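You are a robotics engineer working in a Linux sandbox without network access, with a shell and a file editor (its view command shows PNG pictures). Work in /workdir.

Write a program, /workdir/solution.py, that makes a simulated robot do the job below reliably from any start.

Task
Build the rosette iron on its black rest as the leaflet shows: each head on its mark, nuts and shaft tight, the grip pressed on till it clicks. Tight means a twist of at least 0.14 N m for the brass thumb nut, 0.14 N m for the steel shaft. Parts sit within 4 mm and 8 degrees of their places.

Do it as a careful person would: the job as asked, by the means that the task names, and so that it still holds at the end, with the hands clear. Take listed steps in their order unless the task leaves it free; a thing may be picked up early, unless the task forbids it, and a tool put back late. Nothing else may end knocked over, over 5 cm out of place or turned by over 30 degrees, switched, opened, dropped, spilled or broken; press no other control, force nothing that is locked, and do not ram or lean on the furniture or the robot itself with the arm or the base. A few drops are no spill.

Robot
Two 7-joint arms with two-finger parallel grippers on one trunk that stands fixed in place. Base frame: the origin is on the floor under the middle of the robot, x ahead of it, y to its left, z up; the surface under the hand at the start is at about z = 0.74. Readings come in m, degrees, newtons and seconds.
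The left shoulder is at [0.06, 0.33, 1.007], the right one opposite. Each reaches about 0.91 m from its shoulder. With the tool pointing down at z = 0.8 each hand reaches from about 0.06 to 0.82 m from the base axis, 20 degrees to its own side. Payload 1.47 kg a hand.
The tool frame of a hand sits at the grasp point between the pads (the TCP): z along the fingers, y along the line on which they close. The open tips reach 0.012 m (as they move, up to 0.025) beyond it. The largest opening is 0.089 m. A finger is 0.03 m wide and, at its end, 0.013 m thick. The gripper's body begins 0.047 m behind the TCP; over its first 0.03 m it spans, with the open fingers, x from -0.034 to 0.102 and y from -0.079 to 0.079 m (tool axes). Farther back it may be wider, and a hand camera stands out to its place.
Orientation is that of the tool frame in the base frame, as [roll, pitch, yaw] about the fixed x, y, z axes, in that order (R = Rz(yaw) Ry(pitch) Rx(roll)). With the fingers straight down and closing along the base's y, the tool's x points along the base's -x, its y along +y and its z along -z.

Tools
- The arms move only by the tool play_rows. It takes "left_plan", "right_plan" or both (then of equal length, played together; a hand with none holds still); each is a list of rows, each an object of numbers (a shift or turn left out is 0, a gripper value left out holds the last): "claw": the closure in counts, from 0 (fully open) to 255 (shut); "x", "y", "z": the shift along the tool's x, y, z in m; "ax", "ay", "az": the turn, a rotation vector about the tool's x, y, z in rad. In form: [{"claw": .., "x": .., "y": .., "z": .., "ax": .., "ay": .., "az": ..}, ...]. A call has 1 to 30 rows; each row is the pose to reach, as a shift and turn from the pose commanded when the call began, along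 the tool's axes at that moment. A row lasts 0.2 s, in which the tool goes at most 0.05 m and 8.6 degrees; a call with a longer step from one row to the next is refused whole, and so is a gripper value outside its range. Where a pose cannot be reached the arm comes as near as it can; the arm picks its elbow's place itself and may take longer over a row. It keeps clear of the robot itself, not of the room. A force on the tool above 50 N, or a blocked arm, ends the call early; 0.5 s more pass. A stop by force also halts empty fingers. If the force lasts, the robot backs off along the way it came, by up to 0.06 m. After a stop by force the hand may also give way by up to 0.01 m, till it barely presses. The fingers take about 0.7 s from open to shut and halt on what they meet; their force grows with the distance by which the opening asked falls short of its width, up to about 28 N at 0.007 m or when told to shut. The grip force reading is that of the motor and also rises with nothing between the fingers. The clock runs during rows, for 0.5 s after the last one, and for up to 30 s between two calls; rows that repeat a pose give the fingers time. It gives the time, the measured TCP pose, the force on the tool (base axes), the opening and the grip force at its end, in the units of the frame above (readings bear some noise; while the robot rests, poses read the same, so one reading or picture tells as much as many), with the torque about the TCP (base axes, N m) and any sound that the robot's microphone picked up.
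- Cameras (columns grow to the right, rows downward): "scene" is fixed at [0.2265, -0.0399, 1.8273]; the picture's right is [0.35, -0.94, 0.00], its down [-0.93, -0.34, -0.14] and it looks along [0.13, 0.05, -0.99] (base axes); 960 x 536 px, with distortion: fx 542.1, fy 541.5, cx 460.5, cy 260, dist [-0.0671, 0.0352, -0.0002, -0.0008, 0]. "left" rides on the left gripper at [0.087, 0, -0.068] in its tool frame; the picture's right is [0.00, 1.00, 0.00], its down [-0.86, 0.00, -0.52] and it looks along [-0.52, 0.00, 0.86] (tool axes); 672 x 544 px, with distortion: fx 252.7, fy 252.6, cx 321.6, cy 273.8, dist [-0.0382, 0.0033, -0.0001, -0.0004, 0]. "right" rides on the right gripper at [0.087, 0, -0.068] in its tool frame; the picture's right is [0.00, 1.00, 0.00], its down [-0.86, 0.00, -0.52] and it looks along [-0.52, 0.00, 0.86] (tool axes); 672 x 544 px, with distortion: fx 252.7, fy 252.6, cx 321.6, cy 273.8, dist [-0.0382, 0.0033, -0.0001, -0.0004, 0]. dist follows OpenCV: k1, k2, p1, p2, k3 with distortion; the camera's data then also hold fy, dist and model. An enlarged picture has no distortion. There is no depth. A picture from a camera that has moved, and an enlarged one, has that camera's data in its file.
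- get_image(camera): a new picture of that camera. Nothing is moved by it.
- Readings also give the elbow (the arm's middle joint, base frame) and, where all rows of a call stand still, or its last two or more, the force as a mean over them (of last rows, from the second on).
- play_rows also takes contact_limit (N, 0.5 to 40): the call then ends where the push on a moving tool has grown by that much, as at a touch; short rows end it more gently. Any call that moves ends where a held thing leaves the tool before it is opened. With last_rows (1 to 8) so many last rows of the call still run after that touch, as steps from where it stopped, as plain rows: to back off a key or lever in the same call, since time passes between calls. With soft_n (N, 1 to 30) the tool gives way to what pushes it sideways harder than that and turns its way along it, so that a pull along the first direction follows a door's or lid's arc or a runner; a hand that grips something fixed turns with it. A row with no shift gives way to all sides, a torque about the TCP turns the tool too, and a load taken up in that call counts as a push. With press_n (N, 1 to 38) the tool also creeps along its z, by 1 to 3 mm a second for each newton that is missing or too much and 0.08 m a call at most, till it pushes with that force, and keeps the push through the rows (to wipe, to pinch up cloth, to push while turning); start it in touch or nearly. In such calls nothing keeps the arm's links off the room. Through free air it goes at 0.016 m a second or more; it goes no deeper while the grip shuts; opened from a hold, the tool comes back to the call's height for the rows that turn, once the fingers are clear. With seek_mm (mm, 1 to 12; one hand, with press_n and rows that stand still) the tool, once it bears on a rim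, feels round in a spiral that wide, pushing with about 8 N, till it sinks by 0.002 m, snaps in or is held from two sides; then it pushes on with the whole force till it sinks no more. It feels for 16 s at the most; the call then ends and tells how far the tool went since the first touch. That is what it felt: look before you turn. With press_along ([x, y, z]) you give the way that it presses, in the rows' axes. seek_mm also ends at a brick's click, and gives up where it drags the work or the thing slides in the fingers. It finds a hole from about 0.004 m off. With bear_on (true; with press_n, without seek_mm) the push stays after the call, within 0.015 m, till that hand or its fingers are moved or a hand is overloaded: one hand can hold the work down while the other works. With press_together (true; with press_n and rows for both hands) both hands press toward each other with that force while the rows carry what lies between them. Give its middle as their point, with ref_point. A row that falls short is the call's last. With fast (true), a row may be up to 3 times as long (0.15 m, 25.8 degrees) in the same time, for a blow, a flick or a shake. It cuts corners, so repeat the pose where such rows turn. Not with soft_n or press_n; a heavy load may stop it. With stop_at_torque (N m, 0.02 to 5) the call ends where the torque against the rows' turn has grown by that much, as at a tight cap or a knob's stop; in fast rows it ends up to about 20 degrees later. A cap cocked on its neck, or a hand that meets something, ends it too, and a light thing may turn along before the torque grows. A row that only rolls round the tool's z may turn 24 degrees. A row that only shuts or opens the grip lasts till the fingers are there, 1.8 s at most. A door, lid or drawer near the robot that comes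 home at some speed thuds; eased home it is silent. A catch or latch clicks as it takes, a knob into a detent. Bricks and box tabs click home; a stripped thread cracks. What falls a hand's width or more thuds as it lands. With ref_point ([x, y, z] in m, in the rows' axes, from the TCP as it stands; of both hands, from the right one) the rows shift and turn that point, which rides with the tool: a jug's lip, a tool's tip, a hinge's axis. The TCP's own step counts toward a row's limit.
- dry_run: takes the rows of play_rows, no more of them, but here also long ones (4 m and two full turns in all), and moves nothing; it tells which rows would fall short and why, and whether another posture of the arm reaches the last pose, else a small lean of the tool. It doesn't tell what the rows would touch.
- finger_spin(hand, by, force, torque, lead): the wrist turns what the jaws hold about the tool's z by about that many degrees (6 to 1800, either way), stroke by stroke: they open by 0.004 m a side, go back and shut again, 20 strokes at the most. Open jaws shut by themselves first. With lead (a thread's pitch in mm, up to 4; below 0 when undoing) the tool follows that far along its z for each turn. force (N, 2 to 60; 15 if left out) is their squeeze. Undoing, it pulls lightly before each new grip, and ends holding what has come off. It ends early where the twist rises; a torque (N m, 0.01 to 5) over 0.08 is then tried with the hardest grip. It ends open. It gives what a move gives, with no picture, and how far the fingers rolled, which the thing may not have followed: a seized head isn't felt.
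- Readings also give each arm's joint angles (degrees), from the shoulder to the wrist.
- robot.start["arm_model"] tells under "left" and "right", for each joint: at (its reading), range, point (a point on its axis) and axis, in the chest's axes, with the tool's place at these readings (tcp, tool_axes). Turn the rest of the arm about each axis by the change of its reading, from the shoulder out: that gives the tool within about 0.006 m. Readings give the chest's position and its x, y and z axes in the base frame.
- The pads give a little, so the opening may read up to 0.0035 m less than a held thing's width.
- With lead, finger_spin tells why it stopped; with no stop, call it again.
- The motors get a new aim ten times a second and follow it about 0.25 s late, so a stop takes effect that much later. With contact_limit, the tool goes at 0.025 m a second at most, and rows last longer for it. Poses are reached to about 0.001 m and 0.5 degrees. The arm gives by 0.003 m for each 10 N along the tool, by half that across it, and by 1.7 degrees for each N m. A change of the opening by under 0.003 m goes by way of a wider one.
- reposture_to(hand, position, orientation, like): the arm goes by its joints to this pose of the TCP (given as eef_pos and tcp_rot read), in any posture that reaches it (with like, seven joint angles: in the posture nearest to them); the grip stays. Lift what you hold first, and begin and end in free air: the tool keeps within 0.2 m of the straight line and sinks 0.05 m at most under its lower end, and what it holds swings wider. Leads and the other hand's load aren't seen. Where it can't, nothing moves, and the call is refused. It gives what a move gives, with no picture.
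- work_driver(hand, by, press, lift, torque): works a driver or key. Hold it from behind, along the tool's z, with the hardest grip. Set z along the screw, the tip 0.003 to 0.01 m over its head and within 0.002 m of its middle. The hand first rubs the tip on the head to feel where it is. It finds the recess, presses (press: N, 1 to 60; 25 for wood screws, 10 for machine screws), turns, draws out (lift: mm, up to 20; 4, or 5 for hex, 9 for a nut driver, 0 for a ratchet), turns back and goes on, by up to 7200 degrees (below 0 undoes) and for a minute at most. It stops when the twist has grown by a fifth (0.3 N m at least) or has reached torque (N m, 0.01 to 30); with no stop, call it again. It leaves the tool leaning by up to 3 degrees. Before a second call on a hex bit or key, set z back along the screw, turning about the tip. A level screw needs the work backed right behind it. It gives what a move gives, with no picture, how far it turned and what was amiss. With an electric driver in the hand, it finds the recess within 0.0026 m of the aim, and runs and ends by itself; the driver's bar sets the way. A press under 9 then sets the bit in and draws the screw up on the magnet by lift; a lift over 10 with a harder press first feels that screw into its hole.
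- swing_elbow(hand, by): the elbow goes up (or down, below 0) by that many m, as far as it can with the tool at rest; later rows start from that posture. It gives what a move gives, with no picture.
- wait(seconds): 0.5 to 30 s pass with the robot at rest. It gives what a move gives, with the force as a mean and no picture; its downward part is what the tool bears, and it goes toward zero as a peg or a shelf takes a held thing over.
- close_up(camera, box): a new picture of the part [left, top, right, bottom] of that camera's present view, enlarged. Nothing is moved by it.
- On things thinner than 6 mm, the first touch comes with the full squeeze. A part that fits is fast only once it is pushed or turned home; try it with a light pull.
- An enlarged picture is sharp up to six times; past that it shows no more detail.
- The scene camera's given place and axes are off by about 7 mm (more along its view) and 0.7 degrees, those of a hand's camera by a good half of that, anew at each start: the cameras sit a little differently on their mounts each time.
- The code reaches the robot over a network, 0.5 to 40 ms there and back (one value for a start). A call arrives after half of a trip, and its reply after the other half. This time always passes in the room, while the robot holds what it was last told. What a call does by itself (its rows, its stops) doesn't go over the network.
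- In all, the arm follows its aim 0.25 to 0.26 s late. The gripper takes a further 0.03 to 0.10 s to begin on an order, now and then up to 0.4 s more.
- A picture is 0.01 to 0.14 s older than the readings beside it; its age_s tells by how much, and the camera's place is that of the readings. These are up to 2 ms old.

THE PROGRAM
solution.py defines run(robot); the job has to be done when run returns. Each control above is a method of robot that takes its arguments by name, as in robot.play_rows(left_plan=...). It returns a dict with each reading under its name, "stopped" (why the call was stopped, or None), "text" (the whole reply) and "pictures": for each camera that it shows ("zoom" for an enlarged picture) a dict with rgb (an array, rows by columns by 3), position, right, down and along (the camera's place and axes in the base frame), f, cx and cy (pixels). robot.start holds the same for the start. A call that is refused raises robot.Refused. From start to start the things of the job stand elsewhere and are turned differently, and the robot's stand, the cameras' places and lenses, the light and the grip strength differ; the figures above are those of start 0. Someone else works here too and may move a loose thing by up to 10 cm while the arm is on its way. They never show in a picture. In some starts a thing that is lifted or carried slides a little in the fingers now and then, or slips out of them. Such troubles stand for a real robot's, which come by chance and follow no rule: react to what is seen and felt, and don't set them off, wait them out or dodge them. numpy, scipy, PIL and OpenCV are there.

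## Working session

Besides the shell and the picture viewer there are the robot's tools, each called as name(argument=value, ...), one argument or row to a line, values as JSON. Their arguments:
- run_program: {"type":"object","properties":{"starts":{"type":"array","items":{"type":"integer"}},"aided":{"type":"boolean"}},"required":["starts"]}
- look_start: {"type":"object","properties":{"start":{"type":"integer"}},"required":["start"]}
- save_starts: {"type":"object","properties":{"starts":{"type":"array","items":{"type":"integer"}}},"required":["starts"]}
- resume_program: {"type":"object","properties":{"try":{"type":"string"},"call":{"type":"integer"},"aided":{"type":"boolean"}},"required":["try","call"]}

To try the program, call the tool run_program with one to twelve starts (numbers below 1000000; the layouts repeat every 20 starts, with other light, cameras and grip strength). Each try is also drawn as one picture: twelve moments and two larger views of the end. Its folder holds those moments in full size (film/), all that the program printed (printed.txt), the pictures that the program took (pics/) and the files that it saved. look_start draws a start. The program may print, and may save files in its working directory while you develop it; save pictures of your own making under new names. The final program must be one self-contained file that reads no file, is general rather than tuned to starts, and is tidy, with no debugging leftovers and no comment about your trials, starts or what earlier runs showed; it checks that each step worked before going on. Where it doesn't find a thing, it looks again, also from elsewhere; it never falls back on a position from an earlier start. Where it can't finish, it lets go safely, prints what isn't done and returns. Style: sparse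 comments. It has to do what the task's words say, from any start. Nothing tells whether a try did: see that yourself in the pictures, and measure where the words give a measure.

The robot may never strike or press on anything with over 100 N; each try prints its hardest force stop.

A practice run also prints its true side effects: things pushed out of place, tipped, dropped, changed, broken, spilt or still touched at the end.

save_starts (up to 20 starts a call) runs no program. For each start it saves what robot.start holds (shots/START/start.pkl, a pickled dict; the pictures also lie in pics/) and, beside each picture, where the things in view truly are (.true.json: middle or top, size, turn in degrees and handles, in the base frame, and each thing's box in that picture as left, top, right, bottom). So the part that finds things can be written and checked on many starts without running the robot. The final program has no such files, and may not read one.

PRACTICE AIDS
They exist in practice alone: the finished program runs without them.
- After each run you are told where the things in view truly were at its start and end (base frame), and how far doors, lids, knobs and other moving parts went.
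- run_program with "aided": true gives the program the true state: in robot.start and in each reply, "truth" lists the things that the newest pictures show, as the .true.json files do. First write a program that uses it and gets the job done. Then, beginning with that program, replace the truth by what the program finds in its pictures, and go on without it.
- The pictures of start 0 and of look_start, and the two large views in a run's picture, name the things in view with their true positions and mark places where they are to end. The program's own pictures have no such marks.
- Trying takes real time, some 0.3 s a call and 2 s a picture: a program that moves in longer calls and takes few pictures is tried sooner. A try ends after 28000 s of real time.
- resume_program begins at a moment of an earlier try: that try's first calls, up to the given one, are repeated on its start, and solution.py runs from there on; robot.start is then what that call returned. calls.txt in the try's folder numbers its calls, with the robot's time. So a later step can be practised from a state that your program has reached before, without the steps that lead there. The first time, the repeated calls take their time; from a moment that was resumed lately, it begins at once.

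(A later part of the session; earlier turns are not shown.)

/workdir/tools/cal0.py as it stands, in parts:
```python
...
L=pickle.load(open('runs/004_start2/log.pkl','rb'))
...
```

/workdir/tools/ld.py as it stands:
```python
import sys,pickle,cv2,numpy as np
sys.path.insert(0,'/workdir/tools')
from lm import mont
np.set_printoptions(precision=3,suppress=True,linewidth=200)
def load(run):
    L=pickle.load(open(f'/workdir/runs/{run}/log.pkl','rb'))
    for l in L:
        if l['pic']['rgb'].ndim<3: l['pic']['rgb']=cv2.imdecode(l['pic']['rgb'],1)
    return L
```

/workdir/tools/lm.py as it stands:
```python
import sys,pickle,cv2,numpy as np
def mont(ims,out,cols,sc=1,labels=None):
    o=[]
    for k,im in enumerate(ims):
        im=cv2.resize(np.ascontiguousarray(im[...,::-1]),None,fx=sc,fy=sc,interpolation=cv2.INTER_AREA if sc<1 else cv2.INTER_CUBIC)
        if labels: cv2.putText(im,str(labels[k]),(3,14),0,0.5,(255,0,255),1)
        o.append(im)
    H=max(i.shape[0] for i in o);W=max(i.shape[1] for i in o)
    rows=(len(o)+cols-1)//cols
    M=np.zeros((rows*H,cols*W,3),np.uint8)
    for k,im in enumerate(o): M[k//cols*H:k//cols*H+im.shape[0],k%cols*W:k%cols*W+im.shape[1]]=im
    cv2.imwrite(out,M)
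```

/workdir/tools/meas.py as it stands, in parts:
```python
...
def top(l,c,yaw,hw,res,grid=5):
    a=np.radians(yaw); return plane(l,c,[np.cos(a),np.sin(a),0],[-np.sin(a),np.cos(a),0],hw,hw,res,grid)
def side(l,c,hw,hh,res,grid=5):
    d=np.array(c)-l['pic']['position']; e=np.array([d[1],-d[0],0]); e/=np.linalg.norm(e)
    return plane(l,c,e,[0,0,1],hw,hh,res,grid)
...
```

View /workdir/v/a.png

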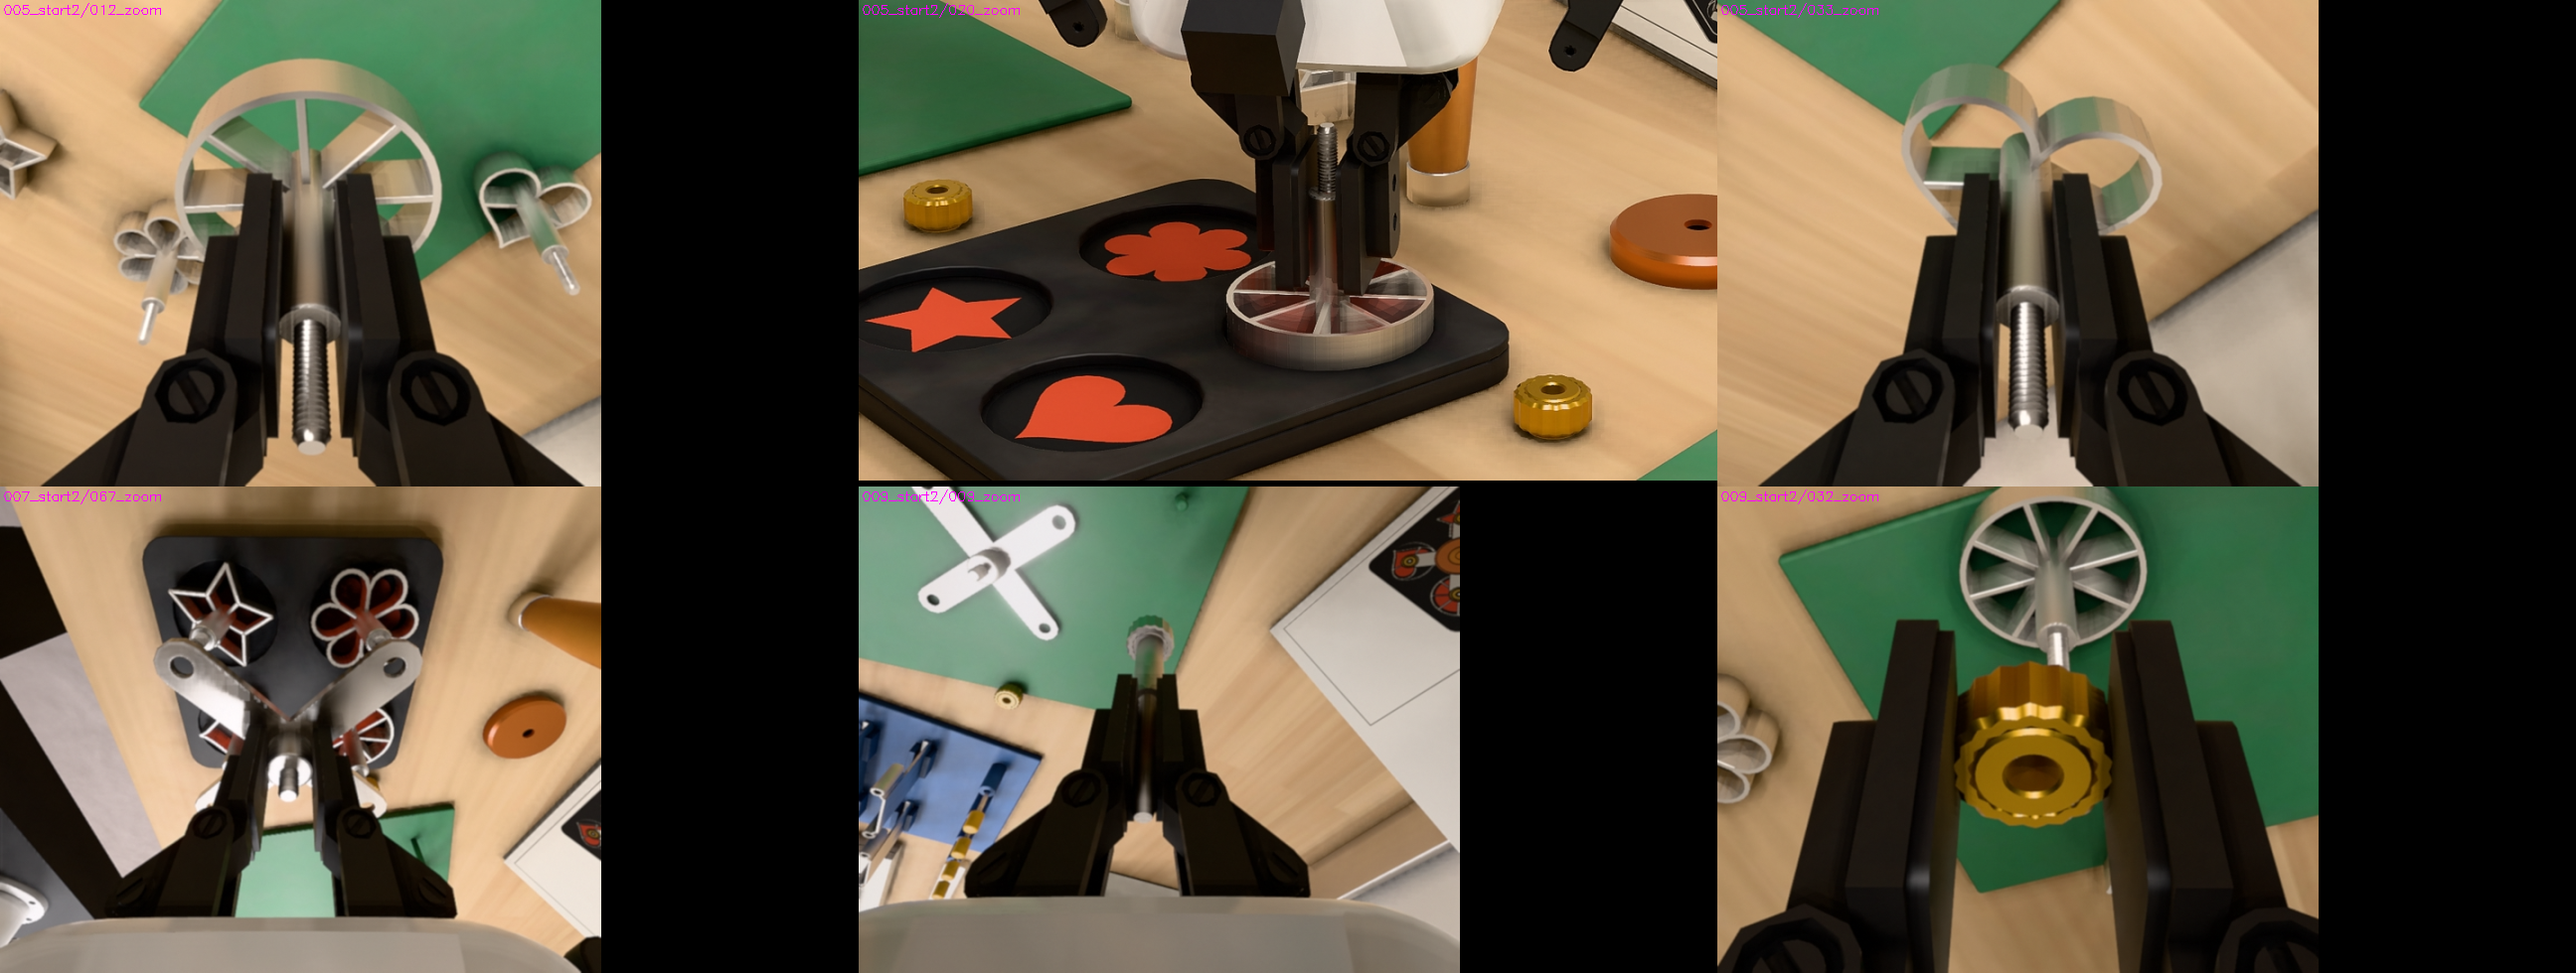

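```bash
cd /workdir; head -c 300 shots/2/pics/000_left.true.json; cat >> tools/ld.py <<'E'
import json
def truth0(n):
    T={}
    for c in ('scene','left','right'):
        j=json.load(open(f'/workdir/shots/{n%20}/pics/000_{c}.true.json'))
        j=j if isinstance(j,list) else [v for v in j.values() if isinstance(v,list)][0]
        for t in j: T[t['name'] if 'nut' not in t['name'] else 'nut%.2f%.2f'%tuple(t['centre'][:2])]=t
    return T
E
python3 - <<'E'
import sys,json; sys.path.insert(0,'tools')
from ld import truth0
from meas import *
T=truth0(2)
for n,t in T.items(): print(n,t['centre'],t.get('yaw'),t.get('tilt'),t.get('foot_top_z'))
ims=[]
for i,n in ((34,'star'),(36,'heart'),(38,'wheel'),(40,'flower')):
    t=T[n+' head']; ims.append(top(L[i],[*t['centre'][:2],t['foot_top_z'][0]+0.014],t['yaw'],36,0.1))
mont(ims,'v/a.png',2)
E
```

```text
{"time_s": 0.0, "things": [{"name": "star head", "centre": [0.624, 0.121, 0.773], "size": [0.057, 0.054, 0.066], "yaw": 179.0, "tilt": 0, "foot_top_z": [0.74, 0.806], "box": [259, 290, 290, 327]}, {"name": "heart head", "centre": [0.48, 0.347, 0.778], "size": [0.058, 0.049, 0.066], "yaw": 112.0, "tistar head [0.624, 0.121, 0.773] 179.0 0 [0.74, 0.806]
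heart head [0.48, 0.347, 0.778] 112.0 0 [0.745, 0.811]
wheel head [0.472, 0.196, 0.778] -47.0 0 [0.745, 0.811]
flower head [0.626, 0.229, 0.773] -113.0 0 [0.74, 0.806]
steel cross [0.483, -0.293, 0.763] -77.0 0 [0.748, 0.778]
copper splash guard [0.63, -0.056, 0.745] 54.0 0 [0.74, 0.75]
nut0.450.12 [0.454, 0.116, 0.746] -141.0 0 [0.74, 0.752]
nut0.53-0.40 [0.527, -0.4, 0.754] -41.0 0 [0.748, 0.76]
nut0.52-0.12 [0.515, -0.122, 0.746] 115.0 0 [0.74, 0.752]
nut0.64-0.36 [0.636, -0.358, 0.754] -40.0 0 [0.748, 0.76]
steel shaft [0.587, -0.256, 0.799] -77.0 0 [0.748, 0.85]
wooden grip [0.595, 0.034, 0.782] -45.0 0 [0.74, 0.824]
green silicone mat [0.461, 0.263, 0.742] -90.0 0 [0.74, 0.745]
green drying board [0.492, -0.291, 0.759] -77.0 0 [0.74, 0.778]
black iron rest [0.45, -0.01, 0.746] -90.0 0 [0.74, 0.753]
yellow mould pin [0.546, -0.505, 0.78] -90.0 2 [0.748, 0.812]
```

View /workdir/v/a.png

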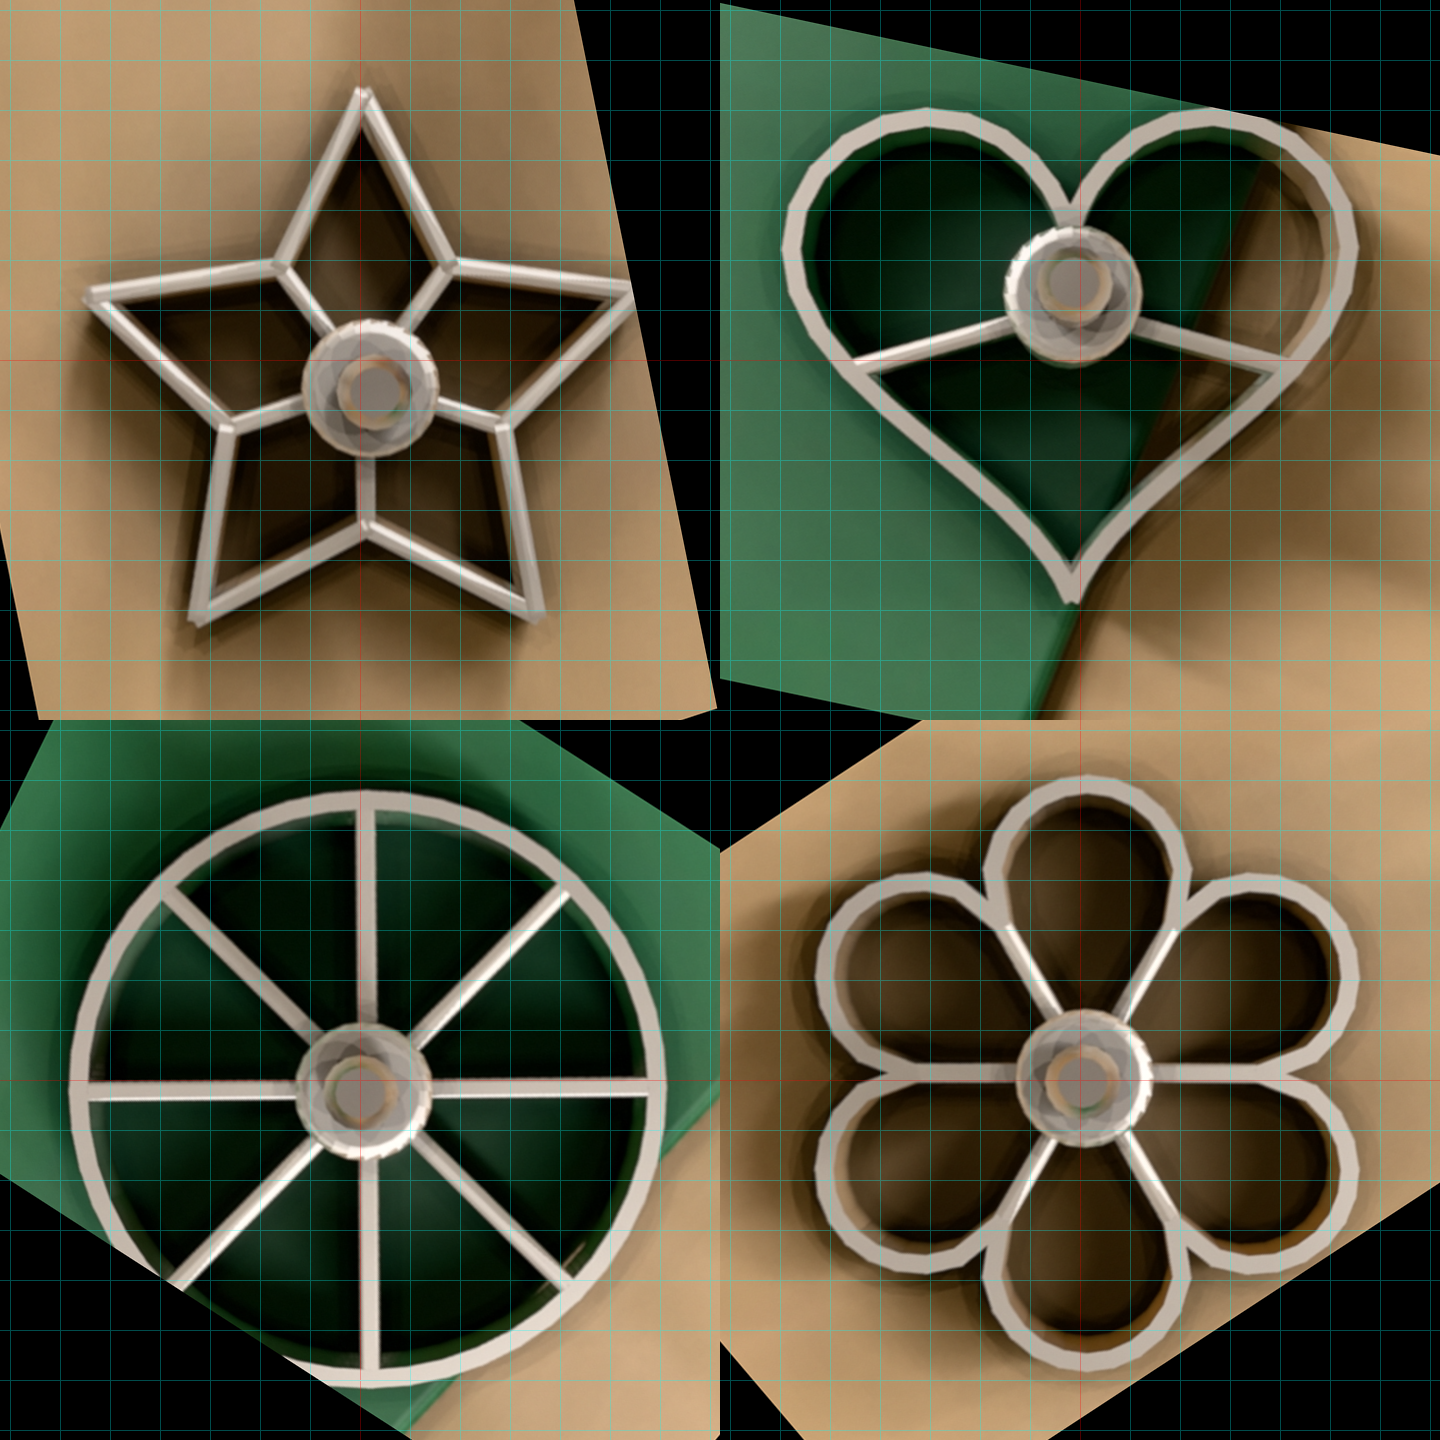

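```bash
cd /workdir; python3 - <<'E'
import sys,json; sys.path.insert(0,'tools')
from ld import truth0
from meas import *
from scipy.spatial import cKDTree
T=truth0(2)
def band(i,n):
    t=T[n+' head']; im=top(L[i],[*t['centre'][:2],t['foot_top_z'][0]+0.014],t['yaw'],36,0.1,0).astype(float)
    m=(im[...,2]>0.8*im.max(2))&(im[...,2]>110)
    d=cv2.distanceTransform(m.astype(np.uint8),cv2.DIST_L2,5)
    d=cv2.GaussianBlur(d,(0,0),1.5)
    rid=(d>6)&(d<11)&(cv2.Laplacian(d,cv2.CV_32F)<-0.38)
    v,u=np.nonzero(rid); return np.c_[u*0.1-36,36-v*0.1],np.median(d[rid])
def fit(P,curve,x0,name):
    def res(x):
        c,s=np.cos(x[2]),np.sin(x[2]); Q=(P-x[:2])@np.array([[c,-s],[s,c]])
        return cKDTree(curve(x[3:])).query(Q)[0]
    s=least_squares(res,x0,loss='cauchy',f_scale=0.2,diff_step=None,x_scale=1.0); print(name,np.round(s.x,3),np.percentile(s.fun,[50,75,90]))
    return s.x
def seg(a,b): return np.linspace(a,b,300)
def pol(r,a): return np.stack([-r*np.sin(a),r*np.cos(a)],-1)
P,w=band(40,'flower'); print(w)
a=np.linspace(0,2*np.pi,6000)
x=fit(P,lambda k:np.vstack([pol(k[0]+(k[1]-k[0])*np.abs(np.cos(3*a))**k[2],a)]+[seg([0,0],pol(k[0],np.pi/6+j*np.pi/3)) for j in range(6)]),[0.7,0.7,0,17,29,0.6],'flower')
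Q=P-x[:2]; r=np.hypot(*Q.T); th=np.abs((np.degrees(np.arctan2(-Q[:,0],Q[:,1])-x[2])+30)%60-30)
print([round(np.median(r[(abs(th-q)<0.5)&(r>18)]),1) for q in np.arange(0,29,2.5)])
P,w=band(34,'star'); print(w)
fit(P,lambda k:np.vstack([seg(pol(k[j%2],j*np.pi/5),pol(k[1-j%2],(j+1)*np.pi/5)) for j in range(10)]+[seg([0,0],pol(k[1],(2*j+1)*np.pi/5)) for j in range(5)]),[0.5,-2,0,29,14.5],'star')
P,w=band(38,'wheel'); print(w)
fit(P,lambda k:np.vstack([pol(k[0],a)]+[seg([0,0],pol(k[0],j*np.pi/4)) for j in range(8)]),[0.5,-1,0,29],'wheel')
P,w=band(36,'heart'); print(w)
def heart(k):
    return np.vstack([np.c_[k[0]*16*np.sin(a)**3,k[1]*(13*np.cos(a)-5*np.cos(2*a)-2*np.cos(3*a)-np.cos(4*a))+k[2]]]+[seg([0,0],[s*22,k[3]]) for s in (-1,1)])
x=fit(P,heart,[-1,5.4,0,1.74,1.7,-1,-6],'heart')
l=L[36]; t=T['heart head']; c=(l['pic']['position']-t['centre'])*1e3; y=np.radians(t['yaw']); print('cam in ortho',c@[np.cos(y),np.sin(y),0],c@[-np.sin(y),np.cos(y),0],c[2])
mont([side(L[43],[0.515,-0.122,0.746],20,20,0.08),top(L[14],[0.515,-0.122,0.752],0,20,0.08),side(L[44],[0.63,-0.056,0.745],35,25,0.1),top(L[12],[0.483,-0.293,0.752],-32,70,0.2),side(L[42],[0.483,-0.293,0.763],25,25,0.1),top(L[16],[0.63,-0.056,0.75],0,32,0.1)],'v/c.png',3)
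mont([side(L[45],[0.587,-0.256,0.798],20,60,0.1),side(L[46],[0.595,0.034,0.79],20,60,0.1),side(L[47],[0.472,0.196,0.795],40,60,0.1)],'v/b.png',3)
E
```

```text
7.7768116
flower [ 0.68  0.7  -0.   15.43 28.87  0.51] [0.07 0.12 0.17]
[np.float64(28.9), np.float64(28.8), np.float64(28.7), np.float64(28.3), np.float64(28.0), np.float64(27.3), np.float64(26.7), np.float64(25.8), np.float64(25.0), np.float64(23.7), np.float64(22.4), np.float64(19.8)]
7.3283153
star [ 0.54 -2.16  0.01 28.91 14.53] [0.07 0.11 0.15]
8.242164
wheel [ 0.75 -0.92  0.01 28.91] [0.07 0.1  0.13]
8.038684
heart [-1.01  5.43  0.    1.74  1.67 -1.12 -6.26] [0.1  0.19 0.34]
cam in ortho -0.06085730349888744 -1.48536069310147 224.49999999999991
```

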